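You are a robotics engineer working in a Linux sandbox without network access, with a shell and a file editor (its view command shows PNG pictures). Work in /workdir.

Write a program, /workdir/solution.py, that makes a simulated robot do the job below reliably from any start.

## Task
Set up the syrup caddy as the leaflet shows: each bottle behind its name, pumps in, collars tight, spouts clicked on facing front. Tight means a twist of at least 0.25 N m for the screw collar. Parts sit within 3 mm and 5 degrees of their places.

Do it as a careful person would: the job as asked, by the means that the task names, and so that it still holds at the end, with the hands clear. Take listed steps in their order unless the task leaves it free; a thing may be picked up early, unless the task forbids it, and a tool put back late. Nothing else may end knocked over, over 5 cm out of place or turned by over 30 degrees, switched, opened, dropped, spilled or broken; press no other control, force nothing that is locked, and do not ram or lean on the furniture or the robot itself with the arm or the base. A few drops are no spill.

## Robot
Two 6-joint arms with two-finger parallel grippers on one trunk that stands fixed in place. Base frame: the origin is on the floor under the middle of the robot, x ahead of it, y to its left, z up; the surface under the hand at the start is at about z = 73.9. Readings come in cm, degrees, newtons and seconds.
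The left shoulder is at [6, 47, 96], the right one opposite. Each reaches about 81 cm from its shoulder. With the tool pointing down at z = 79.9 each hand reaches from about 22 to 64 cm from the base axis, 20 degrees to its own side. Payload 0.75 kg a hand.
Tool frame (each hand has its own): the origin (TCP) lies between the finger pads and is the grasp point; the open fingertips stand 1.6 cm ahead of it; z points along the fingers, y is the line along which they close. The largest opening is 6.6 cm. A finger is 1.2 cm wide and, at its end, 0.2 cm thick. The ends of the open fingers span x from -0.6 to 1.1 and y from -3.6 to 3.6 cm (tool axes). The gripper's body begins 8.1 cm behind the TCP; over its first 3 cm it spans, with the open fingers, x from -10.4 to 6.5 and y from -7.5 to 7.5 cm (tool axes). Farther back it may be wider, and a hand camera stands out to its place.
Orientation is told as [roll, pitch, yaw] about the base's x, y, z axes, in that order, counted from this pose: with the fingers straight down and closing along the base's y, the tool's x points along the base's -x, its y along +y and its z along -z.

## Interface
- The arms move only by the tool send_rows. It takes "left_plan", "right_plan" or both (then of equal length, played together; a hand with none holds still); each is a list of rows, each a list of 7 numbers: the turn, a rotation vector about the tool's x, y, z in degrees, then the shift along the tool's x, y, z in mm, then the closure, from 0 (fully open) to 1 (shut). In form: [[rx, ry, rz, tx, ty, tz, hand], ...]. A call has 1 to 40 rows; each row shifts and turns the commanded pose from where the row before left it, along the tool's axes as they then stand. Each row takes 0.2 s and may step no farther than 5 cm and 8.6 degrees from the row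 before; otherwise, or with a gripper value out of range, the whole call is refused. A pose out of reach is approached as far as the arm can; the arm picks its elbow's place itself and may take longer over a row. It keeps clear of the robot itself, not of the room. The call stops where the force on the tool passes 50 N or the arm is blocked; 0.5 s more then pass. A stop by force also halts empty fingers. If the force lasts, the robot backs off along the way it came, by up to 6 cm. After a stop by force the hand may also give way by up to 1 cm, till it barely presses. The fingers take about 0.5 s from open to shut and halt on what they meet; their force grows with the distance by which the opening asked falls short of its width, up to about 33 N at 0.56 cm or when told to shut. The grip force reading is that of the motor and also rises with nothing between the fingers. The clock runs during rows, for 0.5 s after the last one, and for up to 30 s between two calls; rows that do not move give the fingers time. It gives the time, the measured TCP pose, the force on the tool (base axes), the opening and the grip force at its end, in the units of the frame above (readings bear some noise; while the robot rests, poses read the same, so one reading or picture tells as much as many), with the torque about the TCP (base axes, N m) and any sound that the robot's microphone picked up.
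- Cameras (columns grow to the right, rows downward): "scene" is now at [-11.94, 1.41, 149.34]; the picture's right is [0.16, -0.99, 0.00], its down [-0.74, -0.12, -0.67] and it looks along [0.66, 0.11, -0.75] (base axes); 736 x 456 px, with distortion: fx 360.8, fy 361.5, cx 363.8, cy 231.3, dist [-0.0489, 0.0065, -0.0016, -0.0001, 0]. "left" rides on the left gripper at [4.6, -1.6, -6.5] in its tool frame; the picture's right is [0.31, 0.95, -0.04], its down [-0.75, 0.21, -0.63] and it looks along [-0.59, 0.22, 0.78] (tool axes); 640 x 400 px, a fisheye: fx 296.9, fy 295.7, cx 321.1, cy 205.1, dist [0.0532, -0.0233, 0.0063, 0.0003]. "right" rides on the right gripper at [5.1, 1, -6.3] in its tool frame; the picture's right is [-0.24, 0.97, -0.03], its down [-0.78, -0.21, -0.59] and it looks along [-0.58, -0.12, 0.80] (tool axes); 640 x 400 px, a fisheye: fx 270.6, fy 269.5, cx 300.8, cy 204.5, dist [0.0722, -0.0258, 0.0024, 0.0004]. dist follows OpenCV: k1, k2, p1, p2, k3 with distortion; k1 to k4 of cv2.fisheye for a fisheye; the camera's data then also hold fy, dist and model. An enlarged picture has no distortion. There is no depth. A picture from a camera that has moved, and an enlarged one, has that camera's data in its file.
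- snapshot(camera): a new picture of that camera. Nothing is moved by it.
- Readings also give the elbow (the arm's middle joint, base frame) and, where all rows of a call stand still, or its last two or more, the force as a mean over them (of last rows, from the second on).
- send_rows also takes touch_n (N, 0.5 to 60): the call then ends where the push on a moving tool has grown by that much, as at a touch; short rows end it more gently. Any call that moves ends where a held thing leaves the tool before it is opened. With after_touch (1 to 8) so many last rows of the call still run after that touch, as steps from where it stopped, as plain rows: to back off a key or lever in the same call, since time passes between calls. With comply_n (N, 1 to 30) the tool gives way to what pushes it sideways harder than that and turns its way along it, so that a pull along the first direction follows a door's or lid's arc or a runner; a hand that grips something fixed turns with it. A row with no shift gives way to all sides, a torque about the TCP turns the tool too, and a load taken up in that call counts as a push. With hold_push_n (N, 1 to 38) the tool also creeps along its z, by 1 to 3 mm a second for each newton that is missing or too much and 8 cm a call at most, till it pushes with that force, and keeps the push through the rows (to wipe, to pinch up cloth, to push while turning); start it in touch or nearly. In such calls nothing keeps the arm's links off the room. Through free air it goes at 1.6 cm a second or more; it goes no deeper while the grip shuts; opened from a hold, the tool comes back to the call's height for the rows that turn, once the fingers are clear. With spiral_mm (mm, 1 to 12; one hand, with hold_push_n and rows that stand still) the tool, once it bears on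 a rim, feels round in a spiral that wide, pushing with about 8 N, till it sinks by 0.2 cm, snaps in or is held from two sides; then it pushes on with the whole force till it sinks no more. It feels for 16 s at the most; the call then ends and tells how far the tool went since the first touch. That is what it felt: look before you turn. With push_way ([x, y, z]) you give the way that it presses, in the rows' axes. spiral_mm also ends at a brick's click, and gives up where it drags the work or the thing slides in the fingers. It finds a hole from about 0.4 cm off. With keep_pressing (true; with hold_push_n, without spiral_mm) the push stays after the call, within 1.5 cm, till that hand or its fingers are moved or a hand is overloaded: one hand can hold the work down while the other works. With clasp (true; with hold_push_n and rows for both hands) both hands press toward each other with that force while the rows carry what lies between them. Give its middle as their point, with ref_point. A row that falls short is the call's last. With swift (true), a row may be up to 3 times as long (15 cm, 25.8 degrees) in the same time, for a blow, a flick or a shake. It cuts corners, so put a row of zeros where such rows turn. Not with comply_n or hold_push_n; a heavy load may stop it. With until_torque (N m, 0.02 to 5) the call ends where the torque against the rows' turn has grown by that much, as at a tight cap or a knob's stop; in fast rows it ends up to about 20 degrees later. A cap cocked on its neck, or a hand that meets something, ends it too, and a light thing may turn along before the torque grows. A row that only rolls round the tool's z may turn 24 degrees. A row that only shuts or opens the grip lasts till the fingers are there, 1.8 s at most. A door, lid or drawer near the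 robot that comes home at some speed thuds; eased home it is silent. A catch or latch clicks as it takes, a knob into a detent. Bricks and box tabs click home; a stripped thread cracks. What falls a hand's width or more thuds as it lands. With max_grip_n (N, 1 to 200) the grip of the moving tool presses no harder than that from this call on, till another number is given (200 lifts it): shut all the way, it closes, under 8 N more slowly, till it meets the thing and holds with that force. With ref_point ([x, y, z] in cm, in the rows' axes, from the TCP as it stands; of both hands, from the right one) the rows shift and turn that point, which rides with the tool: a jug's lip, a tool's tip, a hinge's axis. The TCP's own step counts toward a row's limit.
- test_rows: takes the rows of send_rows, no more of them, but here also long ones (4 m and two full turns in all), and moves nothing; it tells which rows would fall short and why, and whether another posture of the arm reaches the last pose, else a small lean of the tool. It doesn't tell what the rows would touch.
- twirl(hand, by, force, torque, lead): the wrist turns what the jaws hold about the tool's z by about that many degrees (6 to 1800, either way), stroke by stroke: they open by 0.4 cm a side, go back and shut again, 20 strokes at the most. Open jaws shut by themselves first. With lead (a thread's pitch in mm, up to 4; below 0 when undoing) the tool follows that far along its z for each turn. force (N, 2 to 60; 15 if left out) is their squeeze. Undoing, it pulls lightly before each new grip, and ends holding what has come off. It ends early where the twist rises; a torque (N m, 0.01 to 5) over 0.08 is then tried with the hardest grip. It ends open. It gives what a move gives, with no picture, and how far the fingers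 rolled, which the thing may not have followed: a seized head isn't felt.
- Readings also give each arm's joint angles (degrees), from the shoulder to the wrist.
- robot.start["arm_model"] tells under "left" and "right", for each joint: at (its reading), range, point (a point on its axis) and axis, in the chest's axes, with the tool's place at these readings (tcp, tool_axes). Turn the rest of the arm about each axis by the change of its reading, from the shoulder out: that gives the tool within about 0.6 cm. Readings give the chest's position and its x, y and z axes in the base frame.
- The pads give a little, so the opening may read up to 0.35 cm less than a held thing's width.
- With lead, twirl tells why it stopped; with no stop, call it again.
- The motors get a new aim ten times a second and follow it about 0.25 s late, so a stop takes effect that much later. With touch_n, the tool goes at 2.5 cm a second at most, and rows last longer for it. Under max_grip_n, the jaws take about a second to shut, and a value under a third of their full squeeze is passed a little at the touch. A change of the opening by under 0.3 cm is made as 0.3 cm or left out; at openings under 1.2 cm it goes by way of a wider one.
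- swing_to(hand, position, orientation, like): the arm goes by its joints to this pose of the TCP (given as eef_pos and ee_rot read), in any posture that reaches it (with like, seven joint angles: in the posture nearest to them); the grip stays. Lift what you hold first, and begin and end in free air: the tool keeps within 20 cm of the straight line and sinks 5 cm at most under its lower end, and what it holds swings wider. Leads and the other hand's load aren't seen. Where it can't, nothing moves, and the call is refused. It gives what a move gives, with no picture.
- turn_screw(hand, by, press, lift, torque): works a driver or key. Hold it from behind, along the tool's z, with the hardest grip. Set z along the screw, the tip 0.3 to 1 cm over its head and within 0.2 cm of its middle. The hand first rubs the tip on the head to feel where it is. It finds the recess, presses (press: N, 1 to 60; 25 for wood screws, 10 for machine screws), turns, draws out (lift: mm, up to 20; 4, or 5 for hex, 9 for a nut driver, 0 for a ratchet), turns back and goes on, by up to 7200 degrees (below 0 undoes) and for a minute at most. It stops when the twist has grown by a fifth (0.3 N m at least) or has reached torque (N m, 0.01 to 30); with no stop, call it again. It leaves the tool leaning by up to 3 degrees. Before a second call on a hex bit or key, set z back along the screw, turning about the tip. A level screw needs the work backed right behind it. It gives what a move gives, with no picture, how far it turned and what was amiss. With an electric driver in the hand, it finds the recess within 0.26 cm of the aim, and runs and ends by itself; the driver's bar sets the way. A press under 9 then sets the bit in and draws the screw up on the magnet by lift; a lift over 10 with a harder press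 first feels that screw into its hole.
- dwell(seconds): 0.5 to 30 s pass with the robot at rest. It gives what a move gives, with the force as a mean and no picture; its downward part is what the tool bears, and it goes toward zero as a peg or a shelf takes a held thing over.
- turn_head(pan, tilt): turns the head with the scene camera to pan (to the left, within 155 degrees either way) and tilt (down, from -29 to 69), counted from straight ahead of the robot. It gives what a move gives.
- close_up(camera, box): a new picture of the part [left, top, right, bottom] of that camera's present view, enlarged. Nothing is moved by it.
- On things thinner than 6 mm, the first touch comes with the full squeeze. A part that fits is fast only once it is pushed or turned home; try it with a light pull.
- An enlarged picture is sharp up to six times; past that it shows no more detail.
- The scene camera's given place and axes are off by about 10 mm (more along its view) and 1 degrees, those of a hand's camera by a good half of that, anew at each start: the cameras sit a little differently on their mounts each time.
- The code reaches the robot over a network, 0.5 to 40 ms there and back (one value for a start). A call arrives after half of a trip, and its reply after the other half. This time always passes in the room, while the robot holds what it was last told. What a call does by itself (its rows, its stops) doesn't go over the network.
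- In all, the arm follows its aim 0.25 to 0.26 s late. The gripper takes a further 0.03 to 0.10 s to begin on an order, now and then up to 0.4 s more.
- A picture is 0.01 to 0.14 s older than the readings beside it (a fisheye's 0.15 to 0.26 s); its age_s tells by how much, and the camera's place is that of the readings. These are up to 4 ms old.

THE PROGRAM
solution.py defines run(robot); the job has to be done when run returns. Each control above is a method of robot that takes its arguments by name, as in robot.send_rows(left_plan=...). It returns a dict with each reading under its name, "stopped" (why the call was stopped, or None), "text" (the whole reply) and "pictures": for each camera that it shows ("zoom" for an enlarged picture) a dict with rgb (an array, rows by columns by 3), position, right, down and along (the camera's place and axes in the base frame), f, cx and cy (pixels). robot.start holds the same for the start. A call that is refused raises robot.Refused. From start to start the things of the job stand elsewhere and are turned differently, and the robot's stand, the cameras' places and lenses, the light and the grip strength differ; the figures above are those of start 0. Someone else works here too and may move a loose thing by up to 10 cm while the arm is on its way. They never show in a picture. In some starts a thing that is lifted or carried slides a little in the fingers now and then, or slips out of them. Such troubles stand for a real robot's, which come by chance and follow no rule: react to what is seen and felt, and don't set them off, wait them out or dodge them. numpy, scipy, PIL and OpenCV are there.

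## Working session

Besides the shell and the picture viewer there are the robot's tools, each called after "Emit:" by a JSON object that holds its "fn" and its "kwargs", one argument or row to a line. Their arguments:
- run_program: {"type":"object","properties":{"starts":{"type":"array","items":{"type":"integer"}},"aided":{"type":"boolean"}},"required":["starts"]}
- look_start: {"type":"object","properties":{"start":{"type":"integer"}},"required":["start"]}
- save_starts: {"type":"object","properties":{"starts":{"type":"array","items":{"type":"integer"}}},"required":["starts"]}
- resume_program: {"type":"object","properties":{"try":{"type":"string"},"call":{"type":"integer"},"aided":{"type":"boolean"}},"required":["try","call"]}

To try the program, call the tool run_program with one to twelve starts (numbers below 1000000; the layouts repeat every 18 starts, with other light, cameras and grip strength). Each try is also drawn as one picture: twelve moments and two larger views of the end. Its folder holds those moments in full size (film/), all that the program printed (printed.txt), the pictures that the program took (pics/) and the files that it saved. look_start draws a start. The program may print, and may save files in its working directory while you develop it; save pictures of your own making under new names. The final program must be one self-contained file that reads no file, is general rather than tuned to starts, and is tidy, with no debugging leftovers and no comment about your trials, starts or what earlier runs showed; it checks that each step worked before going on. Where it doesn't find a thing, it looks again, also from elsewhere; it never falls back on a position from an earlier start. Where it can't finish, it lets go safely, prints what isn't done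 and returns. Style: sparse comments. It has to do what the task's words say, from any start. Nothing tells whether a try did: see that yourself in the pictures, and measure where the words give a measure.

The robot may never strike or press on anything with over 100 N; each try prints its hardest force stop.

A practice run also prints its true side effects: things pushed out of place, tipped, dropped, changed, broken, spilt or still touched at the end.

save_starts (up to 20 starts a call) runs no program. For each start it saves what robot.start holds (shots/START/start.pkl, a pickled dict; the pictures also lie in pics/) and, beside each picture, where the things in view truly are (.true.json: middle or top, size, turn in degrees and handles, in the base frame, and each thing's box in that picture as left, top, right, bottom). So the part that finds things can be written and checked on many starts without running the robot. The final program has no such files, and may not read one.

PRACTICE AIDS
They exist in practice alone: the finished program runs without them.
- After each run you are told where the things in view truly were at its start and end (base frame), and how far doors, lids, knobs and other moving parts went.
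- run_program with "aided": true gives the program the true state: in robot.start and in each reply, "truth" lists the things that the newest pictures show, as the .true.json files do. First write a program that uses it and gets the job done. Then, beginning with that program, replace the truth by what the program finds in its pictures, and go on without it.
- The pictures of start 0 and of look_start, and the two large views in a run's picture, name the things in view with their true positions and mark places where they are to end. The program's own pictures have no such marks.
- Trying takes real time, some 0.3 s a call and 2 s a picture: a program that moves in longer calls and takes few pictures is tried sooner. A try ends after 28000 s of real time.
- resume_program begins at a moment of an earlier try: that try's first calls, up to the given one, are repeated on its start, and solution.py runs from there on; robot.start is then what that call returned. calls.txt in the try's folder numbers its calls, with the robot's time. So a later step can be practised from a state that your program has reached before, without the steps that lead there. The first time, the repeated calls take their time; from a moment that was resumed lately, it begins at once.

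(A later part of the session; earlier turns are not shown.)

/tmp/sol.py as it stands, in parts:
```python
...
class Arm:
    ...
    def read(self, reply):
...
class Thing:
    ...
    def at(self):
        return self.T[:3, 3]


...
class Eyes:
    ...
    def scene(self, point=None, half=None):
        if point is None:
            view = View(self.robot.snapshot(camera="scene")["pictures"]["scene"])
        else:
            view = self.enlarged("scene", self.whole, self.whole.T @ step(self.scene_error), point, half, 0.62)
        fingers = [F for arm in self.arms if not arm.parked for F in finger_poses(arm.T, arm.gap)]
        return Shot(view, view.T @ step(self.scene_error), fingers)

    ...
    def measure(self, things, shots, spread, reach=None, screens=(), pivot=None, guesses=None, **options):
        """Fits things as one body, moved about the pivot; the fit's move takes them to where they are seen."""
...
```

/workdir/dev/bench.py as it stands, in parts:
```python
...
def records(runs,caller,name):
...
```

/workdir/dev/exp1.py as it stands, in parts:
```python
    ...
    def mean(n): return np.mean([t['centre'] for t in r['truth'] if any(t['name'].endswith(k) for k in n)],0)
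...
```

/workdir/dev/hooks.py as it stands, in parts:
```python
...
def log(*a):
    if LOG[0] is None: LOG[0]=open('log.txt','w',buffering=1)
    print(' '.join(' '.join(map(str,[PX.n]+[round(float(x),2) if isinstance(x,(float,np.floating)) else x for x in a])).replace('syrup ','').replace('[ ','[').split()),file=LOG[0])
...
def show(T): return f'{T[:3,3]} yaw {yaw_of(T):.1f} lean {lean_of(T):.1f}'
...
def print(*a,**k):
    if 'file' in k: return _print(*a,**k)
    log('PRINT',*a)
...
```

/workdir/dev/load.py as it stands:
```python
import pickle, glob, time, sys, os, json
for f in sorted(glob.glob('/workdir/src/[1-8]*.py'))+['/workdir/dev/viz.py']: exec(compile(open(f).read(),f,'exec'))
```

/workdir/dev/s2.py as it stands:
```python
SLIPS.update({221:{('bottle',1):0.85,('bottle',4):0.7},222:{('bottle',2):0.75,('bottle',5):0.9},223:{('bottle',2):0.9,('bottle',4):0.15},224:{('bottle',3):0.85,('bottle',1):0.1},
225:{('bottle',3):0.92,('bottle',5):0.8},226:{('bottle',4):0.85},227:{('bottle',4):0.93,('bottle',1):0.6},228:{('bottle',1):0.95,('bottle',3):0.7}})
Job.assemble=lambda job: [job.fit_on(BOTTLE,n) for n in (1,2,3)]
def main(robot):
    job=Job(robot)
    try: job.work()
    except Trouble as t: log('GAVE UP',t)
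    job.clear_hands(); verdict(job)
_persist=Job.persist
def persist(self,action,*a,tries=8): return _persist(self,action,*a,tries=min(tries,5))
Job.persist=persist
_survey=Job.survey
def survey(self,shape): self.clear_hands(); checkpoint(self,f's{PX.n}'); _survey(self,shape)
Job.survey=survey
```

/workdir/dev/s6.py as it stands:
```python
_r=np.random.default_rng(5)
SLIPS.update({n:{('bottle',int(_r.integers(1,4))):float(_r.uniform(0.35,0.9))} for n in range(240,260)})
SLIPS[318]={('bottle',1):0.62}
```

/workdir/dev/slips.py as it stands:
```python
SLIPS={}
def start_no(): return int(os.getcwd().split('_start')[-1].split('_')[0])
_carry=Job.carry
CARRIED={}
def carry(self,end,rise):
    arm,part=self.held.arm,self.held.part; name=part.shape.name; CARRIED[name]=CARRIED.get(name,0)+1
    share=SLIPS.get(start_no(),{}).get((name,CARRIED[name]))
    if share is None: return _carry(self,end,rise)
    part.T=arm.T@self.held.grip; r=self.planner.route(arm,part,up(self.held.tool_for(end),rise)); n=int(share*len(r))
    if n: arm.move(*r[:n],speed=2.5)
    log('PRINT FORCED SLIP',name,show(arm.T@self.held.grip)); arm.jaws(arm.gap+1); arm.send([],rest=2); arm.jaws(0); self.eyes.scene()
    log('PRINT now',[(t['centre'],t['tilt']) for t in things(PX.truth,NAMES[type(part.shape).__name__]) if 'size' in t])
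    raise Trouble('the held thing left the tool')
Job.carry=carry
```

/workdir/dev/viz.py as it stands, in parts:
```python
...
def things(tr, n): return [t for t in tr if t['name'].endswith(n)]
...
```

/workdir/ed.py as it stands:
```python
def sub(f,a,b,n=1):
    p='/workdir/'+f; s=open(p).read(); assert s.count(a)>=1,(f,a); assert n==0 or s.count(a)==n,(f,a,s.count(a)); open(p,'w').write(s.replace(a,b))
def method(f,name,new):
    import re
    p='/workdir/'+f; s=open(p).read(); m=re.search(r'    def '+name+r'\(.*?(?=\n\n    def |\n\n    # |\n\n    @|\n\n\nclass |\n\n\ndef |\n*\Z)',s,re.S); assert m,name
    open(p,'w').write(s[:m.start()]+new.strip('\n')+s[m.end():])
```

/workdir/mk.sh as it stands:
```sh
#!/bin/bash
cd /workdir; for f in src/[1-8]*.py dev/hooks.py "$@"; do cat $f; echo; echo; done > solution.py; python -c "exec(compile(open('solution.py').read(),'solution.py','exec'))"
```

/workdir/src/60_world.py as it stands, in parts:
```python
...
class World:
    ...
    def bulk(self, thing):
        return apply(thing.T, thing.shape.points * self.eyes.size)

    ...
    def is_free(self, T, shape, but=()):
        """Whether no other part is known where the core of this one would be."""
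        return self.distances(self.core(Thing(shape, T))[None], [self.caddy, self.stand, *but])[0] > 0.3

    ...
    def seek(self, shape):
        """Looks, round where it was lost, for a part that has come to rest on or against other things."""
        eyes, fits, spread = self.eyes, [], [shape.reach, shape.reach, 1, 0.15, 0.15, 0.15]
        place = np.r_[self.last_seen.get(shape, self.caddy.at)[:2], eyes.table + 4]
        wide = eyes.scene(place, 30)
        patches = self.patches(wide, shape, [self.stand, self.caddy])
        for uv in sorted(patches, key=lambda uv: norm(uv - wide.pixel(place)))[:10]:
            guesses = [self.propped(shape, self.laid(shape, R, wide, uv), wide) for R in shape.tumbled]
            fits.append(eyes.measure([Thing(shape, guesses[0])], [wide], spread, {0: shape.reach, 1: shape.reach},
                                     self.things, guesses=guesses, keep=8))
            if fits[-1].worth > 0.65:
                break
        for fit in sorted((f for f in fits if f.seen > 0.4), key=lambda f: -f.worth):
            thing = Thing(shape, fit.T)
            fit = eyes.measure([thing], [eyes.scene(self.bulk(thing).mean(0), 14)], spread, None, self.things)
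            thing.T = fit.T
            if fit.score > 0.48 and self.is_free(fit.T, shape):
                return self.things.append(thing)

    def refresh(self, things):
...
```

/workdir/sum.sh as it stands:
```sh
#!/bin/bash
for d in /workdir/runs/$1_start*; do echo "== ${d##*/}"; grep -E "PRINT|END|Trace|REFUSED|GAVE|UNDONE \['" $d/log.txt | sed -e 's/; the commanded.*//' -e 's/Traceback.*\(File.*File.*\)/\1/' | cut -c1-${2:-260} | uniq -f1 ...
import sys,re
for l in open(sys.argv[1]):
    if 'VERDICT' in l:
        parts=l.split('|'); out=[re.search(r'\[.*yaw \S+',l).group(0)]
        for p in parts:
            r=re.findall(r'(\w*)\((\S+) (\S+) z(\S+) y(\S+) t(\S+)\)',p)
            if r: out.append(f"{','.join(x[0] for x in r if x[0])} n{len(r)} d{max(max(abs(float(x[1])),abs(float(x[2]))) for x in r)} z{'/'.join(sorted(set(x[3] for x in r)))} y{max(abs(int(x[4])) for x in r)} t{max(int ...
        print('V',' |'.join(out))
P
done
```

```bash
cd /workdir && python dev/ov.py 049_start244 2 0.8 224 233 224r 233r; sed -n '/^def any_way/,/^$/p' src/35_shapes.py; sed -n '/    def measure/,/^$/p;/    def locate/,/^$/p' src/50_eyes.py; sed -n '/^class Fit/,$p' src/30_fit.py | head -90
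```

```text
def any_way(most_lean, spins=(0,)):
    return [R @ about_z(spin) for lean in range(0, most_lean + 1, 15) for spin in spins
            for R in resting(lean, yaws=np.linspace(0, 360, 1 + int(23 * np.sin(lean * DEG)), endpoint=False))]

    def measure(self, things, shots, spread, reach=None, screens=(), pivot=None, guesses=None, **options):
        """Fits things as one body, moved about the pivot; the fit's move takes them to where they are seen."""
        lead, size = things[0], scaled(self.size)
        pivot = pose(apply(lead.T @ size, lead.shape.core)) if pivot is None else pivot
        leaps = [np.eye(4)] if guesses is None else [T @ inv(lead.T) for T in guesses]
        hiding = [(s.view, FINGER, s.back @ F, 0) for s in shots for F in s.fingers]
        for s in shots:
            hiding += self.screens(s, pivot, [t for t in screens if t not in things], np.abs(lead.shape.points).max())

    def locate(self, part, shot, spread, reach, screens, pivot=None, **options):
        """Measures one part; a spout's thin nozzle and a held bottle's body are also sought to the sides."""
        screens = [thing for thing in screens if thing is not part]
        fit = self.measure([part], [shot], spread, reach, screens, pivot, **options)
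        if part.shape is SPOUT:
            yaws, reach = range(-30, 31, 3), None
        elif part.shape is BOTTLE and pivot is not None:
            yaws, reach = range(-12, 13, 4), {3: 0.12, 4: 0.12}
            spread, pivot = [0.2, 0.2, 0.3, 0.07, 0.07, 0.1], fit.T @ pose(UP * NECK_TOP * self.size)
        else:
            return fit
        turned = [Thing(part.shape, fit.T @ pose(R=about_z(yaw))) for yaw in yaws]
        others = [self.measure([thing], [shot], spread, reach, screens, pivot, keep=2) for thing in turned]
        better = [f for f in others if f.seen > fit.seen - 0.05 and f.score > fit.score + 0.03]
        return max([fit] + better, key=lambda f: f.worth)

class Fit:
    """Moves parameters x (zero beforehand, give or take spread) till the shapes' edges lie on the pictures'."""

    def __init__(self, sights, spread, x=None, widths=(5, 3, 2, 1.3, 1.0)):
        spread = np.asarray(spread, float)
        x = np.zeros(len(spread)) if x is None else np.array(x, float)
        safe = np.where(spread > 0, spread, 1)
        self.x, self.score, self.seen, self.guess, self.doubt = x, 0.0, 0.0, 0, np.diag(spread ** 2)
        for width in widths:
            lines = outlines(sights(x), int(2.5 * width + 2))
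            if not lines:
                return
            _, J = slopes(sights, x, spread, lines)
            weight = np.concatenate([o.weight for o in lines])
            cuts = np.cumsum([len(o.weight) for o in lines])[:-1]
            dz = np.zeros(len(x))
            for _ in range(6):
                pairs = [o.match(m, width) for o, m in zip(lines, np.split(J @ dz, cuts))]
                offset, good = map(np.concatenate, zip(*pairs))
                w = weight * good / (1.5 * width) ** 2
                H = J.T @ (J * w[:, None]) + np.eye(len(x))
                dz = np.linalg.solve(H, J.T @ (w * offset) - x / safe * (spread > 0))
            x = x + dz * spread
        self.x = x
        self.score = float(weight @ good / weight.sum())
        self.seen = float(weight.sum() / sum(o.total for o in lines))
        self.doubt = np.linalg.inv(H) * np.outer(spread, spread)

    @property
    def worth(self):
        return self.score * (0.7 + 0.3 * self.seen)


def edge_field(view, blur):
    """Per pixel: the doubled direction of colour edges, and the ways in which it gets whiter and brighter."""
    if blur not in view.fields:
        def slope(a):
            return [cv2.Sobel(a, cv2.CV_32F, *d, scale=0.25) for d in ((1, 0), (0, 1))]

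        colour = np.log(cv2.GaussianBlur(view.rgb, (0, 0), 1.1) + 30)
        gx, gy = slope(colour)
        xx, yy, xy = (gx * gx).sum(2), (gy * gy).sum(2), (gx * gy).sum(2)
        maps = [(xx - yy) / (xx + yy + 0.006), 2 * xy / (xx + yy + 0.006)]
        for level in (colour.min(2), colour.max(2)):
            gx, gy = slope(level)
            size = np.hypot(gx, gy)
            maps += [g * size / (size * size + 0.005) for g in (gx, gy)]
        view.fields[blur] = np.dstack([cv2.GaussianBlur(m * view.usable, (0, 0), blur) * view.usable for m in maps])
    return view.fields[blur]


def sweep(sights, reach, blur, keep):
    """The best-looking parameters on a grid; reach tells how far each one is varied."""
    axes = list(reach)
    lines = outlines(sights(np.zeros(6)))
    if not lines:
        return []
    nudged = [sights(np.eye(6)[k] * reach[k] * 0.01) for k in axes]
    flows = [np.stack([o.view.project(apply(n[o.index][2], o.points)) - o.uv for n in nudged], 0) * 100 for o in lines]
    pixels = np.sqrt((np.concatenate(flows, 1) ** 2).sum(2).mean(1))
    counts = np.ceil(pixels / (1.3 * blur))
    counts = np.ceil(counts * min(1.0, (20000 / np.prod(2 * counts + 1)) ** (1 / len(axes))))
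    trials = np.stack(np.meshgrid(*[np.arange(-n, n + 1) / max(n, 1) for n in counts]), -1).reshape(-1, len(axes))
    total = np.zeros(len(trials))
    for o, flow in zip(lines, flows):
        field = edge_field(o.view, blur)
        (nx, ny), kind = o.normal.T, o.kind
        white, dark = (kind == TINT) * 1.0 - (kind == LIGHT), kind == DARK
        plain = np.where(kind == ANY, 1.0, 0.5)
        wanted = np.stack([plain * (nx * nx - ny * ny), plain * 2 * nx * ny,
                           white * nx, white * ny, dark * nx, dark * ny], 1) * o.weight[:, None]
        for i in range(0, len(trials), 500):
            u, v = [np.clip(o.uv[:, k] + 0.5 + trials[i:i + 500] @ flow[..., k], 0, top - 1).astype(int)
                    for k, top in enumerate((o.view.w, o.view.h))]
            found = field.reshape(-1, 6).take(v * o.view.w + u, 0)
            total[i:i + 500] += found.reshape(len(u), -1) @ wanted.ravel().astype(np.float32)
    total /= sum(0.7 * o.weight.sum() + 0.3 * o.total for o in lines)
    best = []
    for _ in range(keep):
        i = total.argmax()
        if total[i] <= 0:
            break
        x = np.zeros(6)
        x[axes] = trials[i] * [reach[k] for k in axes]
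        best.append((total[i], x))
        total[np.linalg.norm((trials - trials[i]) * pixels, axis=1) < 2.5 * blur] = 0
    return best


def search(guesses, spread, reach, blur=3.0, keep=3):
```

View /workdir/pics/a.png

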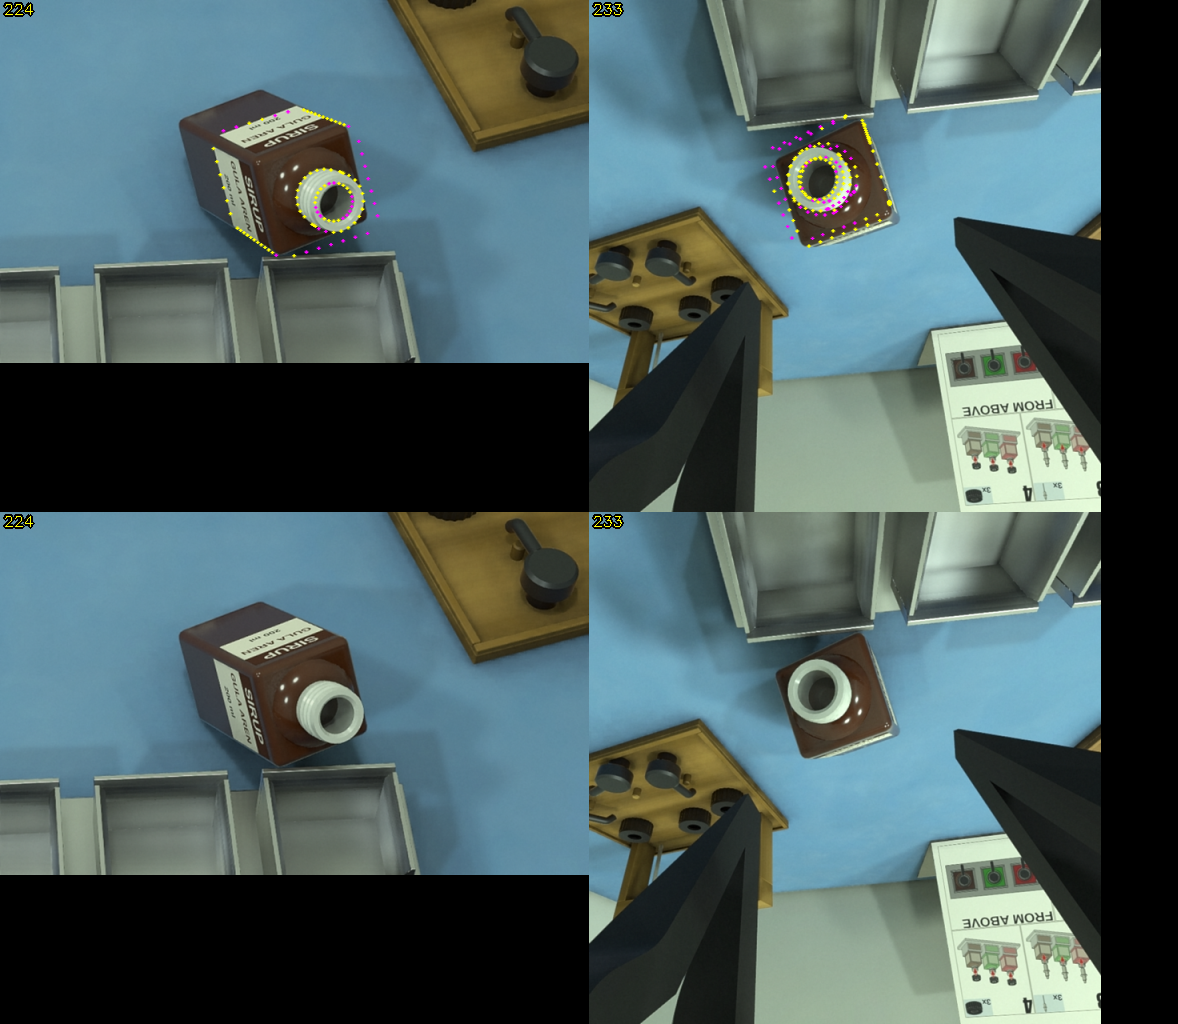

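```bash
cd /workdir && cat > t2.py <<'EOF'
exec(open('dev/bench.py').read())
import time
seen=set()
for run,e,ths,shots,a,k,truth in records(['049'],'seek','bottle'):
    if a[1] is not None: continue
    key=(run,)+tuple(ths[0].at.round(0))
    if key in seen: continue
    seen.add(key)
    f0=e.measure(ths,shots,*a,**k); t=time.time()
    a[1]={3:0.2,4:0.2,5:0.2}; f1=e.measure(ths,shots,*a,keep=4)
    if max(f0.score,f1.score)>0.42: print(run,shots[0].n,round(f0.score,2),show(f0.T),'->',round(f1.score,2),round(f1.seen,2),show(f1.T),round(time.time()-t,1))
print(len(seen))
EOF
timeout 550 python t2.py | cut -c1-170 | head -40
```

```text
049_start244 224 0.48 [ 40.33 -13.34  75.55] yaw -163.9 lean 44.6 -> 0.7 1.0 [ 41.47 -11.51  75.77] yaw -157.6 lean 52.7 0.1
049_start244 309 0.47 [ 40.31 -13.29  75.56] yaw -160.2 lean 44.6 -> 0.71 0.97 [ 41.43 -11.49  75.81] yaw -157.7 lean 52.7 0.1
049_start244 370 0.43 [ 27.21 -13.85  83.24] yaw 148.0 lean 91.4 -> 0.46 0.94 [ 27.58 -13.86  82.63] yaw 153.0 lean 91.0 0.1
049_start244 440 0.32 [ 32.19 -15.85  82.65] yaw 31.7 lean 120.2 -> 0.54 0.99 [ 32.38 -15.17  83.25] yaw 22.4 lean 126.9 0.1
049_start244 469 0.43 [ 26.69 -13.85  83.27] yaw 145.5 lean 91.4 -> 0.43 0.97 [ 27.04 -13.85  83.26] yaw 152.6 lean 91.6 0.1
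049_start244 474 0.43 [27.2   1.36 81.01] yaw -127.2 lean 28.6 -> 0.41 1.0 [26.99  1.42 81.41] yaw -132.0 lean 28.4 0.1
049_start244 622 0.39 [ 31.57 -15.14  83.73] yaw 21.7 lean 123.6 -> 0.55 0.99 [ 32.36 -15.16  83.28] yaw 22.3 lean 127.0 0.1
049_start244 658 0.39 [ 27.61 -13.86  82.79] yaw 145.2 lean 91.2 -> 0.45 0.95 [ 27.53 -13.85  82.75] yaw 153.1 lean 91.1 0.1
049_start245 312 0.71 [33.24 -1.84 79.77] yaw 3.4 lean 0.3 -> 0.71 0.98 [33.24 -1.83 79.77] yaw 3.4 lean 0.3 0.1
37
```

```bash
cd /workdir && cat > t.py <<'EOF'
from ed import *
sub('src/60_world.py','''        for fit in sorted((f for f in fits if f.seen > 0.4), key=lambda f: -f.worth):
            thing = Thing(shape, fit.T)
            fit = eyes.measure([thing], [eyes.scene(self.bulk(thing).mean(0), 14)], spread, None, self.things)
            thing.T = fit.T
            if fit.score > 0.48 and self.is_free(fit.T, shape):
                return self.things.append(thing)
''','''        score, found = 0.48, []
        for fit in sorted((f for f in fits if f.seen > 0.4), key=lambda f: -f.worth):
            thing = Thing(shape, fit.T)
            fit = eyes.measure([thing], [eyes.scene(self.bulk(thing).mean(0), 14)], spread, {3: 0.2, 4: 0.2, 5: 0.2}, self.things, keep=4)
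            if fit.score > score and self.is_free(fit.T, shape):
                score, found = fit.score, [Thing(shape, fit.T)]
            if score > 0.62:
                break
        self.things += found
''')
EOF
python t.py; grep -lE "see seek (pump|collar|spout)" runs/0[234]*/log.txt | cut -d/ -f2 | tr '\n' ' '; cat > t2.py <<'EOF'
exec(open('dev/bench.py').read())
import subprocess
rs=sorted(set(l.split('/')[1][:3] for l in subprocess.getoutput('grep -lE "see seek (pump|collar|spout|bottle)" runs/0[234]*/log.txt').split()))
seen=set()
for nm in ('pump','collar','spout','bottle'):
  for r in rs:
    if r=='049': continue
    try:
      for run,e,ths,shots,a,k,truth in records([r],'seek',nm):
        if len(a)<2 or a[1] is not None: continue
        key=(run,)+tuple((ths[0].at/2).round(0))
        if key in seen: continue
        seen.add(key)
        f0=e.measure(ths,shots,*a,**k)
        a[1]={3:0.2,4:0.2,5:0.2}; f1=e.measure(ths,shots,*a,keep=4)
        if max(f0.score,f1.score)>0.45: print(nm,run,shots[0].n,round(f0.score,2),show(f0.T),'->',round(f1.score,2),round(f1.seen,2),show(f1.T))
    except Exception as x: pass
print(len(seen))
EOF
timeout 550 python t2.py | cut -c1-170 | head -30
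```

```text
bottle 034_start225 256 0.78 [ 34.2  -16.18  78.14] yaw -179.7 lean 58.9 -> 0.78 0.93 [ 34.2  -16.18  78.14] yaw -179.7 lean 58.9
1
```

```bash
cd /workdir && for f in runs/0[1234]*/log.txt; do awk -v f=${f:5:13} '/ADD_PART/{p=$3} /TAKE/{s="lift"} /PUT_ON|SET_DOWN/{s="carry"} /send_rows.*left the tool/{print p, s, f}' $f; done | sort | awk '{k=$1" "$2; n[k]++; l[k]=l[k]" "$3} END{for(k in n) print k, n[k], l[k]}' | sed 's/_start/:/g' | cut -c1-400; ./mk.sh dev/slips.py dev/s2.py dev/s6.py; python - <<'EOF'
import numpy as np
_r=np.random.default_rng(5)
print({n:(int(_r.integers(1,4)),round(float(_r.uniform(0.35,0.9)),2)) for n in range(240,260)})
EOF
```

```text
bottle carry 6  023:102/ 023:106/ 031:208/ 034:221/ 046:333/ 049:245/
collar carry 1  035:234/
bottle lift 4  027:117/ 034:221/ 035:237/ 049:245/
{240: (3, 0.79), 241: (3, 0.63), 242: (2, 0.38), 243: (1, 0.56), 244: (2, 0.37), 245: (2, 0.38), 246: (1, 0.71), 247: (3, 0.48), 248: (1, 0.89), 249: (2, 0.84), 250: (3, 0.57), 251: (3, 0.62), 252: (2, 0.38), 253: (3, 0.66), 254: (3, 0.83), 255: (1, 0.39), 256: (2, 0.83), 257: (3, 0.48), 258: (2, 0.83), 259: (3, 0.36)}
```

Emit:
{"fn": "run_program", "kwargs": {
  "starts": [318,244,245,249,250,251,252,253,255],
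  "aided": true
}}

```text
start 318: the program ran to its end; ended at 587 s after 397 calls; force stops 0; side effects: none; picture: runs/050_start318/film.png
truly, at the start (base frame, cm): syrup caddy middle [53.5, -2.8, 77.1], turned -88.0 degrees; palm sugar syrup bottle middle [52.5, 25.5, 81.0], turned 106.0 degrees; syrup pump middle [65.2, -23.3, 82.4], turned -116.0 degrees; melon syrup bottle middle [49.5, 30.9, 81.0], turned 15.0 degrees; syrup pump middle [64.4, -29.0, 82.4], turned 19.0 degrees; rose syrup bottle middle [52.3, 16.9, 81.0], turned -146.0 degrees; syrup pump middle [63.5, -34.6, 82.4], turned -85.0 degrees; screw collar middle [60.0, -21.6, 76.3], turned 113.0 degrees; pump spout middle [53.1, -18.6, 76.7], turned 155.0 degrees; screw collar middle [58.5, -26.8, 76.3], turned -41.0 degrees; pump spout middle [52.2, -26.2, 76.7], turned 74.0 degrees; screw collar middle [57.6, -34.6, 76.3], turned 123.0 degrees; pump spout middle [52.5, -31.4, 76.7], turned 90.0 degrees; bottle board middle [51.6, 25.2, 75.3], turned -75.0 degrees; pump stand middle [58.2, -28.0, 80.1], turned -99.0 degrees
truly, at the end (base frame, cm): syrup caddy middle [30.6, -7.9, 77.1], turned -90.0 degrees; palm sugar syrup bottle middle [30.7, -0.6, 81.2], turned 90.0 degrees; syrup pump middle [65.2, -23.3, 82.4], turned -116.0 degrees; melon syrup bottle middle [30.7, -8.0, 81.2], turned -90.0 degrees; syrup pump middle [64.4, -29.0, 82.4], turned 19.0 degrees; rose syrup bottle middle [30.6, -15.3, 81.2], turned -180.0 degrees; syrup pump middle [63.5, -34.6, 82.4], turned -85.0 degrees; screw collar middle [60.0, -21.6, 76.3], turned 113.0 degrees; pump spout middle [53.1, -18.6, 76.7], turned 155.0 degrees; screw collar middle [58.5, -26.8, 76.3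], turned -41.0 degrees; pump spout middle [52.2, -26.2, 76.7], turned 74.0 degrees; screw collar middle [57.6, -34.6, 76.3], turned 123.0 degrees; pump spout middle [52.5, -31.4, 76.7], turned 90.0 degrees; napkin middle [45.9, 51.2, 76.7], its own corners [[46.2, 49.4, 74.8], [51.0, 42.5, 75.8], [48.8, 40.6, 74.8], [34.4, 58.6, 74.8]], 31% lying open

start 244: the program ran to its end; ended at 542 s after 341 calls; force stops 0; side effects: none; picture: runs/050_start244/film.png
truly, at the start (base frame, cm): syrup caddy middle [50.3, -5.0, 76.2], turned -64.0 degrees; rose syrup bottle middle [53.2, 30.3, 80.3], turned 28.0 degrees; syrup pump middle [60.1, -25.2, 81.8], turned -130.0 degrees; melon syrup bottle middle [53.5, 22.5, 80.3], turned 100.0 degrees; syrup pump middle [61.7, -31.0, 81.8], turned -81.0 degrees; palm sugar syrup bottle middle [51.1, 15.8, 80.3], turned -102.0 degrees; syrup pump middle [63.2, -36.9, 81.8], turned 51.0 degrees; screw collar middle [53.7, -25.1, 75.3], turned -60.0 degrees; pump spout middle [47.8, -28.4, 75.8], turned 105.0 degrees; screw collar middle [57.1, -30.0, 75.3], turned -12.0 degrees; pump spout middle [47.1, -34.5, 75.8], turned 30.0 degrees; screw collar middle [58.2, -37.7, 75.3], turned -114.0 degrees; pump spout middle [52.0, -39.6, 75.8], turned 131.0 degrees; pump stand middle [55.2, -32.7, 79.3], turned -75.0 degrees; bottle board middle [52.1, 23.1, 74.3], turned -98.0 degrees
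truly, at the end (base frame, cm): syrup caddy middle [30.6, -7.9, 76.2], turned -90.0 degrees; rose syrup bottle middle [30.6, 0.0, 80.5], turned 1.0 degrees; syrup pump middle [60.1, -25.2, 81.8], turned -130.0 degrees; melon syrup bottle middle [30.6, -7.9, 80.5], turned 90.0 degrees; syrup pump middle [61.7, -31.0, 81.8], turned -81.0 degrees; palm sugar syrup bottle middle [30.7, -15.7, 80.5], turned -178.0 degrees; syrup pump middle [63.2, -36.9, 81.8], turned 51.0 degrees; screw collar middle [53.7, -25.1, 75.3], turned -60.0 degrees; pump spout middle [47.8, -28.4, 75.8], turned 105.0 degrees; screw collar middle [57.1, -30.0, 75.3], turned -12.0 degrees; pump spout middle [47.1, -34.5, 75.8], turned 30.0 degrees; screw collar middle [58.2, -37.7, 75.3], turned -114.0 degrees; pump spout middle [52.0, -39.6, 75.8], turned 131.0 degrees; napkin middle [48.5, 48.2, 75.6], its own corners [[48.7, 46.4, 73.7], [53.0, 39.2, 74.7], [50.7, 37.5, 73.7], [37.6, 56.4, 73.7]], 31% lying open

start 245: the program ran to its end; ended at 600 s after 376 calls; force stops 0; side effects: none; picture: runs/050_start245/film.png
truly, at the start (base frame, cm): syrup caddy middle [52.2, -1.1, 77.2], turned -98.0 degrees; rose syrup bottle middle [55.4, 20.2, 81.5], turned 127.0 degrees; syrup pump middle [59.4, -22.1, 83.2], turned -123.0 degrees; melon syrup bottle middle [51.0, 26.2, 81.5], turned -159.0 degrees; syrup pump middle [61.1, -28.3, 83.2], turned -43.0 degrees; palm sugar syrup bottle middle [49.0, 33.9, 81.5], turned 175.0 degrees; syrup pump middle [62.8, -34.5, 83.2], turned 51.0 degrees; screw collar middle [53.4, -25.1, 76.3], turned -172.0 degrees; pump spout middle [45.3, -25.5, 76.8], turned 97.0 degrees; screw collar middle [54.7, -31.5, 76.3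], turned 85.0 degrees; pump spout middle [47.3, -31.0, 76.8], turned -128.0 degrees; screw collar middle [58.4, -35.9, 76.3], turned -51.0 degrees; pump spout middle [50.2, -36.6, 76.8], turned 102.0 degrees; bottle board middle [51.9, 26.9, 75.1], turned -74.0 degrees; pump stand middle [54.3, -30.2, 80.5], turned -75.0 degrees
truly, at the end (base frame, cm): syrup caddy middle [30.8, -7.3, 77.2], turned -92.0 degrees; rose syrup bottle middle [30.9, 1.1, 81.8], turned 89.0 degrees; syrup pump middle [59.4, -22.1, 83.2], turned -123.0 degrees; melon syrup bottle middle [30.7, -7.3, 81.8], turned 178.0 degrees; syrup pump middle [61.1, -28.3, 83.2], turned -43.0 degrees; palm sugar syrup bottle middle [30.6, -15.5, 81.8], turned 178.0 degrees; syrup pump middle [62.8, -34.5, 83.2], turned 51.0 degrees; screw collar middle [53.4, -25.1, 76.3], turned -172.0 degrees; pump spout middle [45.3, -25.5, 76.8], turned 97.0 degrees; screw collar middle [54.7, -31.5, 76.3], turned 85.0 degrees; pump spout middle [47.3, -31.0, 76.8], turned -128.0 degrees; screw collar middle [58.4, -35.9, 76.3], turned -51.0 degrees; pump spout middle [50.2, -36.6, 76.8], turned 102.0 degrees; napkin middle [45.8, 51.7, 76.5], its own corners [[46.1, 49.9, 74.6], [50.5, 42.7, 75.6], [48.2, 41.0, 74.6], [34.8, 59.7, 74.6]], 31% lying open

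start 249: the program ran to its end; ended at 601 s after 387 calls; force stops 0; side effects: none; picture: runs/050_start249/film.png
truly, at the start (base frame, cm): syrup caddy middle [56.7, -4.7, 77.3], turned -93.0 degrees; rose syrup bottle middle [53.8, 24.3, 81.6], turned -105.0 degrees; syrup pump middle [64.7, -24.6, 83.2], turned 168.0 degrees; melon syrup bottle middle [58.3, 31.0, 81.6], turned 171.0 degrees; syrup pump middle [64.8, -30.9, 83.2], turned 30.0 degrees; palm sugar syrup bottle middle [54.4, 16.5, 81.6], turned 173.0 degrees; syrup pump middle [64.9, -37.2, 83.2], turned 143.0 degrees; screw collar middle [58.4, -23.2, 76.4], turned -65.0 degrees; pump spout middle [51.8, -23.1, 76.9], turned 96.0 degrees; screw collar middle [56.2, -31.8, 76.4], turned 4.0 degrees; pump spout middle [49.7, -31.2, 76.9], turned -170.0 degrees; screw collar middle [58.9, -39.2, 76.4], turned -104.0 degrees; pump spout middle [50.9, -39.3, 76.9], turned 106.0 degrees; napkin middle [51.3, 49.3, 76.7], its own corners [[51.6, 47.5, 74.8], [55.9, 40.3, 75.8], [53.6, 38.6, 74.8], [40.3, 57.3, 74.8]], 31% lying open; pump stand middle [57.9, -31.0, 80.6], turned -89.0 degrees
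truly, at the end (base frame, cm): syrup caddy middle [30.9, -8.4, 77.3], turned -91.0 degrees; rose syrup bottle middle [31.1, -0.3, 81.9], turned 180.0 degrees; syrup pump middle [64.7, -24.6, 83.2], turned 168.0 degrees; melon syrup bottle middle [31.0, -8.5, 81.9], turned 89.0 degrees; syrup pump middle [64.8, -30.9, 83.2], turned 30.0 degrees; palm sugar syrup bottle middle [30.7, -16.6, 81.9], turned -1.0 degrees; syrup pump middle [64.9, -37.2, 83.2], turned 143.0 degrees; screw collar middle [58.4, -23.2, 76.4], turned -65.0 degrees; pump spout middle [51.8, -23.1, 76.9], turned 96.0 degrees; screw collar middle [56.2, -31.8, 76.4], turned 4.0 degrees; pump spout middle [49.7, -31.2, 76.9], turned -170.0 degrees; screw collar middle [58.9, -39.2, 76.4], turned -104.0 degrees; pump spout middle [50.9, -39.3, 76.9], turned 106.0 degrees; napkin middle [51.3, 49.3, 76.7], its own corners [[51.6, 47.5, 74.8], [55.9, 40.3, 75.8], [53.6, 38.6, 74.8], [40.3, 57.3, 74.8]], 31% lying open

start 250: the program ran to its end; ended at 644 s after 433 calls; force stops 0; side effects: none; picture: runs/050_start250/film.png
truly, at the start (base frame, cm): syrup caddy middle [59.7, -6.2, 76.8], turned -80.0 degrees; palm sugar syrup bottle middle [51.4, 16.4, 80.9], turned 68.0 degrees; syrup pump middle [65.7, -27.6, 82.4], turned -99.0 degrees; melon syrup bottle middle [55.5, 29.5, 80.9], turned 110.0 degrees; syrup pump middle [64.9, -33.5, 82.4], turned -32.0 degrees; rose syrup bottle middle [52.6, 22.4, 80.9], turned 159.0 degrees; syrup pump middle [64.0, -39.5, 82.4], turned -166.0 degrees; screw collar middle [60.7, -26.4, 76.0], turned -118.0 degrees; pump spout middle [53.2, -25.7, 76.4], turned -102.0 degrees; screw collar middle [59.7, -32.1, 76.0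], turned -4.0 degrees; pump spout middle [51.8, -30.6, 76.4], turned 7.0 degrees; screw collar middle [56.3, -38.5, 76.0], turned -158.0 degrees; pump spout middle [51.5, -38.6, 76.4], turned -153.0 degrees; pump stand middle [58.3, -32.6, 79.9], turned -98.0 degrees; bottle board middle [52.6, 22.4, 74.9], turned -112.0 degrees
truly, at the end (base frame, cm): syrup caddy middle [31.2, -7.9, 76.8], turned -90.0 degrees; palm sugar syrup bottle middle [31.3, -0.2, 81.1], turned 0.0 degrees; syrup pump middle [65.7, -27.6, 82.4], turned -99.0 degrees; melon syrup bottle middle [31.3, -7.9, 81.1], turned 89.0 degrees; syrup pump middle [64.9, -33.5, 82.4], turned -32.0 degrees; rose syrup bottle middle [31.2, -15.7, 81.1], turned 179.0 degrees; syrup pump middle [64.0, -39.5, 82.4], turned -166.0 degrees; screw collar middle [60.7, -26.4, 76.0], turned -118.0 degrees; pump spout middle [53.2, -25.7, 76.4], turned -102.0 degrees; screw collar middle [59.7, -32.1, 76.0], turned -4.0 degrees; pump spout middle [51.8, -30.6, 76.4], turned 7.0 degrees; screw collar middle [56.3, -38.5, 76.0], turned -158.0 degrees; pump spout middle [51.5, -38.6, 76.4], turned -153.0 degrees; napkin middle [48.6, 47.4, 76.2], its own corners [[48.9, 45.6, 74.4], [53.6, 38.6, 75.4], [51.4, 36.8, 74.4], [37.2, 54.9, 74.4]], 31% lying open

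start 251: the program ran to its end; ended at 512 s after 353 calls; force stops 0; side effects: none; picture: runs/050_start251/film.png
truly, at the start (base frame, cm): syrup caddy middle [55.7, -6.6, 76.2], turned -70.0 degrees; rose syrup bottle middle [53.9, 26.5, 80.2], turned -119.0 degrees; syrup pump middle [63.8, -26.0, 81.6], turned -13.0 degrees; palm sugar syrup bottle middle [51.2, 19.9, 80.2], turned 91.0 degrees; syrup pump middle [63.6, -31.8, 81.6], turned 144.0 degrees; melon syrup bottle middle [52.6, 13.7, 80.2], turned 6.0 degrees; syrup pump middle [63.3, -37.6, 81.6], turned 28.0 degrees; screw collar middle [58.8, -25.5, 75.4], turned -27.0 degrees; pump spout middle [51.6, -25.5, 75.8], turned 118.0 degrees; screw collar middle [56.4, -31.4, 75.4], turned 41.0 degrees; pump spout middle [52.2, -31.8, 75.8], turned 158.0 degrees; screw collar middle [56.6, -36.3, 75.4], turned -128.0 degrees; pump spout middle [50.8, -38.3, 75.8], turned 72.0 degrees; pump stand middle [57.1, -31.5, 79.2], turned -92.0 degrees; bottle board middle [53.5, 20.0, 74.4], turned -84.0 degrees
truly, at the end (base frame, cm): syrup caddy middle [31.0, -7.5, 76.2], turned -90.0 degrees; rose syrup bottle middle [31.2, 0.0, 80.4], turned 180.0 degrees; syrup pump middle [63.8, -26.0, 81.6], turned -13.0 degrees; palm sugar syrup bottle middle [31.0, -7.4, 80.4], turned 90.0 degrees; syrup pump middle [63.6, -31.8, 81.6], turned 144.0 degrees; melon syrup bottle middle [31.1, -15.1, 80.4], turned 0.0 degrees; syrup pump middle [63.3, -37.6, 81.6], turned 28.0 degrees; screw collar middle [58.8, -25.5, 75.4], turned -27.0 degrees; pump spout middle [51.6, -25.5, 75.8], turned 118.0 degrees; screw collar middle [56.4, -31.4, 75.4], turned 41.0 degrees; pump spout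 middle [52.2, -31.8, 75.8], turned 158.0 degrees; screw collar middle [56.6, -36.3, 75.4], turned -128.0 degrees; pump spout middle [50.8, -38.3, 75.8], turned 72.0 degrees; napkin middle [50.4, 50.0, 75.7], its own corners [[50.6, 48.2, 73.8], [54.9, 41.0, 74.8], [52.6, 39.3, 73.8], [39.5, 58.2, 73.8]], 31% lying open

start 252: the program ran to its end; ended at 494 s after 333 calls; force stops 0; side effects: none; picture: runs/050_start252/film.png
truly, at the start (base frame, cm): syrup caddy middle [51.6, -4.4, 76.5], turned -90.0 degrees; melon syrup bottle middle [49.7, 23.1, 80.9], turned -85.0 degrees; syrup pump middle [60.3, -24.0, 82.4], turned 9.0 degrees; rose syrup bottle middle [52.0, 15.7, 80.9], turned 84.0 degrees; syrup pump middle [61.4, -30.4, 82.4], turned -93.0 degrees; palm sugar syrup bottle middle [49.8, 31.8, 80.9], turned 54.0 degrees; syrup pump middle [62.4, -36.7, 82.4], turned -59.0 degrees; screw collar middle [55.1, -26.0, 75.6], turned -57.0 degrees; pump spout middle [47.2, -27.7, 76.1], turned -94.0 degrees; screw collar middle [55.2, -32.9, 75.6], turned 162.0 degrees; pump spout middle [47.6, -31.8, 76.1], turned 105.0 degrees; screw collar middle [56.9, -38.8, 75.6], turned 49.0 degrees; pump spout middle [47.1, -39.8, 76.1], turned 30.0 degrees; pump stand middle [54.4, -31.5, 79.8], turned -80.0 degrees; bottle board middle [51.5, 23.9, 74.5], turned -78.0 degrees
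truly, at the end (base frame, cm): syrup caddy middle [30.7, -8.1, 76.5], turned -90.0 degrees; melon syrup bottle middle [30.8, 0.2, 81.1], turned -90.0 degrees; syrup pump middle [60.3, -24.2, 82.4], turned 10.0 degrees; rose syrup bottle middle [30.7, -8.1, 81.1], turned 90.0 degrees; syrup pump middle [61.4, -30.5, 82.4], turned -91.0 degrees; palm sugar syrup bottle middle [30.8, -16.3, 81.1], turned 90.0 degrees; syrup pump middle [62.5, -36.8, 82.4], turned -58.0 degrees; screw collar middle [55.1, -26.1, 75.6], turned -56.0 degrees; pump spout middle [47.2, -27.9, 76.1], turned -93.0 degrees; screw collar middle [55.2, -33.0, 75.6], turned 162.0 degrees; pump spout middle [47.6, -32.1, 76.1], turned 106.0 degrees; screw collar middle [57.0, -38.9, 75.6], turned 49.0 degrees; pump spout middle [47.2, -40.0, 76.1], turned 31.0 degrees; napkin middle [47.8, 49.6, 75.8], its own corners [[48.1, 47.8, 73.9], [52.5, 40.6, 74.9], [50.2, 38.9, 73.9], [36.7, 57.6, 73.9]], 31% lying open

start 253: the program ran to its end; ended at 567 s after 372 calls; force stops 0; side effects: none; picture: runs/050_start253/film.png
truly, at the start (base frame, cm): syrup caddy middle [54.5, -9.9, 76.3], turned -71.0 degrees; rose syrup bottle middle [56.9, 11.7, 80.5], turned 0.0 degrees; syrup pump middle [64.2, -32.3, 82.0], turned -114.0 degrees; melon syrup bottle middle [58.3, 26.5, 80.5], turned -180.0 degrees; syrup pump middle [63.0, -38.4, 82.0], turned -97.0 degrees; palm sugar syrup bottle middle [55.1, 19.7, 80.5], turned 93.0 degrees; syrup pump middle [61.8, -44.5, 82.0], turned 50.0 degrees; screw collar middle [59.2, -31.1, 75.4], turned -67.0 degrees; pump spout middle [50.9, -30.5, 75.9], turned 68.0 degrees; screw collar middle [59.0, -35.9, 75.4], turned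 -9.0 degrees; pump spout middle [48.2, -36.2, 75.9], turned 153.0 degrees; screw collar middle [55.4, -42.0, 75.4], turned 169.0 degrees; pump spout middle [49.0, -41.9, 75.9], turned 88.0 degrees; pump stand middle [56.3, -37.1, 79.5], turned -101.0 degrees; bottle board middle [56.4, 19.5, 74.3], turned -98.0 degrees
truly, at the end (base frame, cm): syrup caddy middle [30.6, -7.8, 76.3], turned -90.0 degrees; rose syrup bottle middle [30.7, 0.1, 80.7], turned 0.0 degrees; syrup pump middle [64.2, -32.3, 82.0], turned -114.0 degrees; melon syrup bottle middle [30.7, -7.9, 80.7], turned -90.0 degrees; syrup pump middle [63.0, -38.4, 82.0], turned -97.0 degrees; palm sugar syrup bottle middle [30.7, -15.9, 80.7], turned 89.0 degrees; syrup pump middle [61.8, -44.5, 82.0], turned 50.0 degrees; screw collar middle [59.2, -31.1, 75.4], turned -67.0 degrees; pump spout middle [50.9, -30.5, 75.9], turned 68.0 degrees; screw collar middle [59.0, -35.9, 75.4], turned -9.0 degrees; pump spout middle [48.2, -36.2, 75.9], turned 153.0 degrees; screw collar middle [55.4, -42.0, 75.4], turned 169.0 degrees; pump spout middle [49.0, -41.9, 75.9], turned 88.0 degrees; napkin middle [50.2, 45.1, 75.6], its own corners [[50.4, 43.2, 73.7], [54.6, 35.9, 74.8], [52.2, 34.3, 73.7], [39.4, 53.4, 73.7]], 31% lying open

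start 255: the program ran to its end; ended at 545 s after 375 calls; force stops 0; side effects: none; picture: runs/050_start255/film.png
truly, at the start (base frame, cm): syrup caddy middle [52.2, -5.3, 76.4], turned -97.0 degrees; palm sugar syrup bottle middle [54.4, 28.3, 80.8], turned -169.0 degrees; syrup pump middle [61.2, -26.9, 82.4], turned 134.0 degrees; rose syrup bottle middle [54.9, 21.3, 80.8], turned 94.0 degrees; syrup pump middle [61.8, -33.3, 82.4], turned -71.0 degrees; melon syrup bottle middle [56.8, 14.0, 80.8], turned 179.0 degrees; syrup pump middle [62.4, -39.8, 82.4], turned -22.0 degrees; screw collar middle [53.4, -27.0, 75.5], turned -63.0 degrees; pump spout middle [47.3, -26.8, 76.0], turned 149.0 degrees; screw collar middle [56.4, -32.8, 75.5], turned -151.0 degrees; pump spout middle [47.8, -33.0, 76.0], turned 78.0 degrees; screw collar middle [54.1, -39.7, 75.5], turned -7.0 degrees; pump spout middle [49.3, -38.8, 76.0], turned 157.0 degrees; pump stand middle [54.7, -34.0, 79.7], turned -85.0 degrees; bottle board middle [54.9, 21.3, 74.4], turned -86.0 degrees
truly, at the end (base frame, cm): syrup caddy middle [31.3, -7.5, 76.4], turned -92.0 degrees; palm sugar syrup bottle middle [31.6, 0.9, 81.0], turned 178.0 degrees; syrup pump middle [61.2, -26.9, 82.4], turned 134.0 degrees; rose syrup bottle middle [31.4, -7.6, 81.0], turned 88.0 degrees; syrup pump middle [61.8, -33.3, 82.4], turned -71.0 degrees; melon syrup bottle middle [30.9, -15.9, 81.0], turned 177.0 degrees; syrup pump middle [62.4, -39.8, 82.4], turned -22.0 degrees; screw collar middle [53.4, -27.0, 75.5], turned -63.0 degrees; pump spout middle [47.3, -26.8, 76.0], turned 149.0 degrees; screw collar middle [56.4, -32.8, 75.5], turned -151.0 degrees; pump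 spout middle [47.8, -33.0, 76.0], turned 78.0 degrees; screw collar middle [54.1, -39.7, 75.5], turned -7.0 degrees; pump spout middle [49.3, -38.8, 76.0], turned 157.0 degrees; napkin middle [50.6, 48.0, 75.7], its own corners [[50.8, 46.1, 73.8], [54.8, 38.8, 74.8], [52.5, 37.2, 73.8], [40.0, 56.5, 73.8]], 31% lying open
```

```bash
cd /workdir; ./sum.sh 050 150 9 | sed -e 's/ | n[0-9].*//' | grep -v "FORCED\|add_part: the held thing"
```

```text
== 050_start244
204 PRINT now [([53.2, 30.3, 80.3], 0), ([53.5, 22.5, 80.3], 0), ([38.0, -13.2, 79.0], 54)]
341 END real 738.74 cpu 141.04
V [30.6 -7.9 73.6] yaw 0.0 |palm,melo,rose n3 d0.1 z1.09 y2 t0
== 050_start245
207 PRINT now [([55.4, 20.2, 81.5], 0), ([51.0, 26.2, 81.5], 0), ([39.3, -15.6, 79.2], 69)]
376 END real 738.99 cpu 129.7
V [30.8 -7.3 74.5] yaw -2.0 |palm,melo,rose n3 d0.2 z1.03 y1 t0
== 050_start249
205 PRINT now [([53.8, 24.3, 81.6], 0), ([58.3, 31.1, 81.6], 0), ([44.8, -16.6, 77.3], 90)]
387 END real 772.55 cpu 116.36
V [30.9 -8.4 74.7] yaw -1.0 |palm,melo,rose n3 d0.1 z1.05 y1 t0
== 050_start250
282 PRINT now [([51.4, 16.4, 80.9], 0), ([28.2, 10.9, 76.8], 90), ([31.2, -15.7, 81.1], 0)]
433 END real 804.09 cpu 134.76
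V [31.2 -7.9 74.3] yaw 0.0 |rose,melo,palm n3 d0.2 z1.00 y1 t0
== 050_start251
234 PRINT add_part: the right arm was stopped: stopped in row 6 (right hand): the held thing left the tool
268 PRINT now [([53.9, 26.5, 80.2], 0), ([31.0, -7.4, 80.4], 0), ([40.0, -15.1, 79.4], 0)]
353 END real 634.56 cpu 87.5
V [31. -7.5 73.7] yaw 0.0 |melo,palm,rose n3 d0.2 z1.03 y0 t0
== 050_start252
207 PRINT now [([49.7, 23.1, 80.9], 0), ([52.0, 15.7, 80.9], 0), ([41.5, -17.6, 76.5], 90)]
333 END real 577.39 cpu 83.49
V [30.7 -8.1 73.9] yaw 0.0 |palm,rose,melo n3 d0.1 z0.94 y0 t0
== 050_start253
248 PRINT now [([56.9, 11.7, 80.5], 0), ([33.8, 16.6, 76.3], 90), ([30.7, -15.9, 80.7], 0)]
372 END real 676.88 cpu 92.29
V [30.6 -7.8 73.7] yaw 0.0 |palm,melo,rose n3 d0.2 z0.96 y1 t0
== 050_start255
164 PRINT now [([54.4, 28.3, 80.8], 0), ([39.6, 29.8, 76.4], 90), ([56.8, 14.0, 80.8], 0)]
194 PRINT add_part: the left arm cannot reach the place of the bottle
375 END real 662.22 cpu 86.51
V [31.3 -7.5 73.7] yaw -2.0 |melo,rose,palm n3 d0.1 z1.02 y1 t0
== 050_start318
165 PRINT now [([52.5, 25.5, 81.0], 0), ([27.2, 18.5, 77.1], 90), ([52.3, 16.9, 81.0], 0)]
397 END real 748.87 cpu 125.34
V [30.6 -7.9 74.7] yaw 0.0 |rose,melo,palm n3 d0.1 z1.05 y0 t0
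```

```bash
cd /workdir && cat fin.sh && ./fin.sh && wc -l solution.py && grep -n "open(\|pickle\|np.load\|imread\|imwrite\|truth\|debug\|TODO" solution.py | head -20
```

```text
#!/bin/bash
cd /workdir; python - <<'P'
import glob
s="\n\n\n".join(open(f).read().strip("\n") for f in sorted(glob.glob('src/[1-9]*.py')))+"\n"
open('solution.py','w').write(s); exec(compile(s,'solution.py','exec')); print(len(s.splitlines()),'lines')
P
2247 lines
2247 solution.py
```

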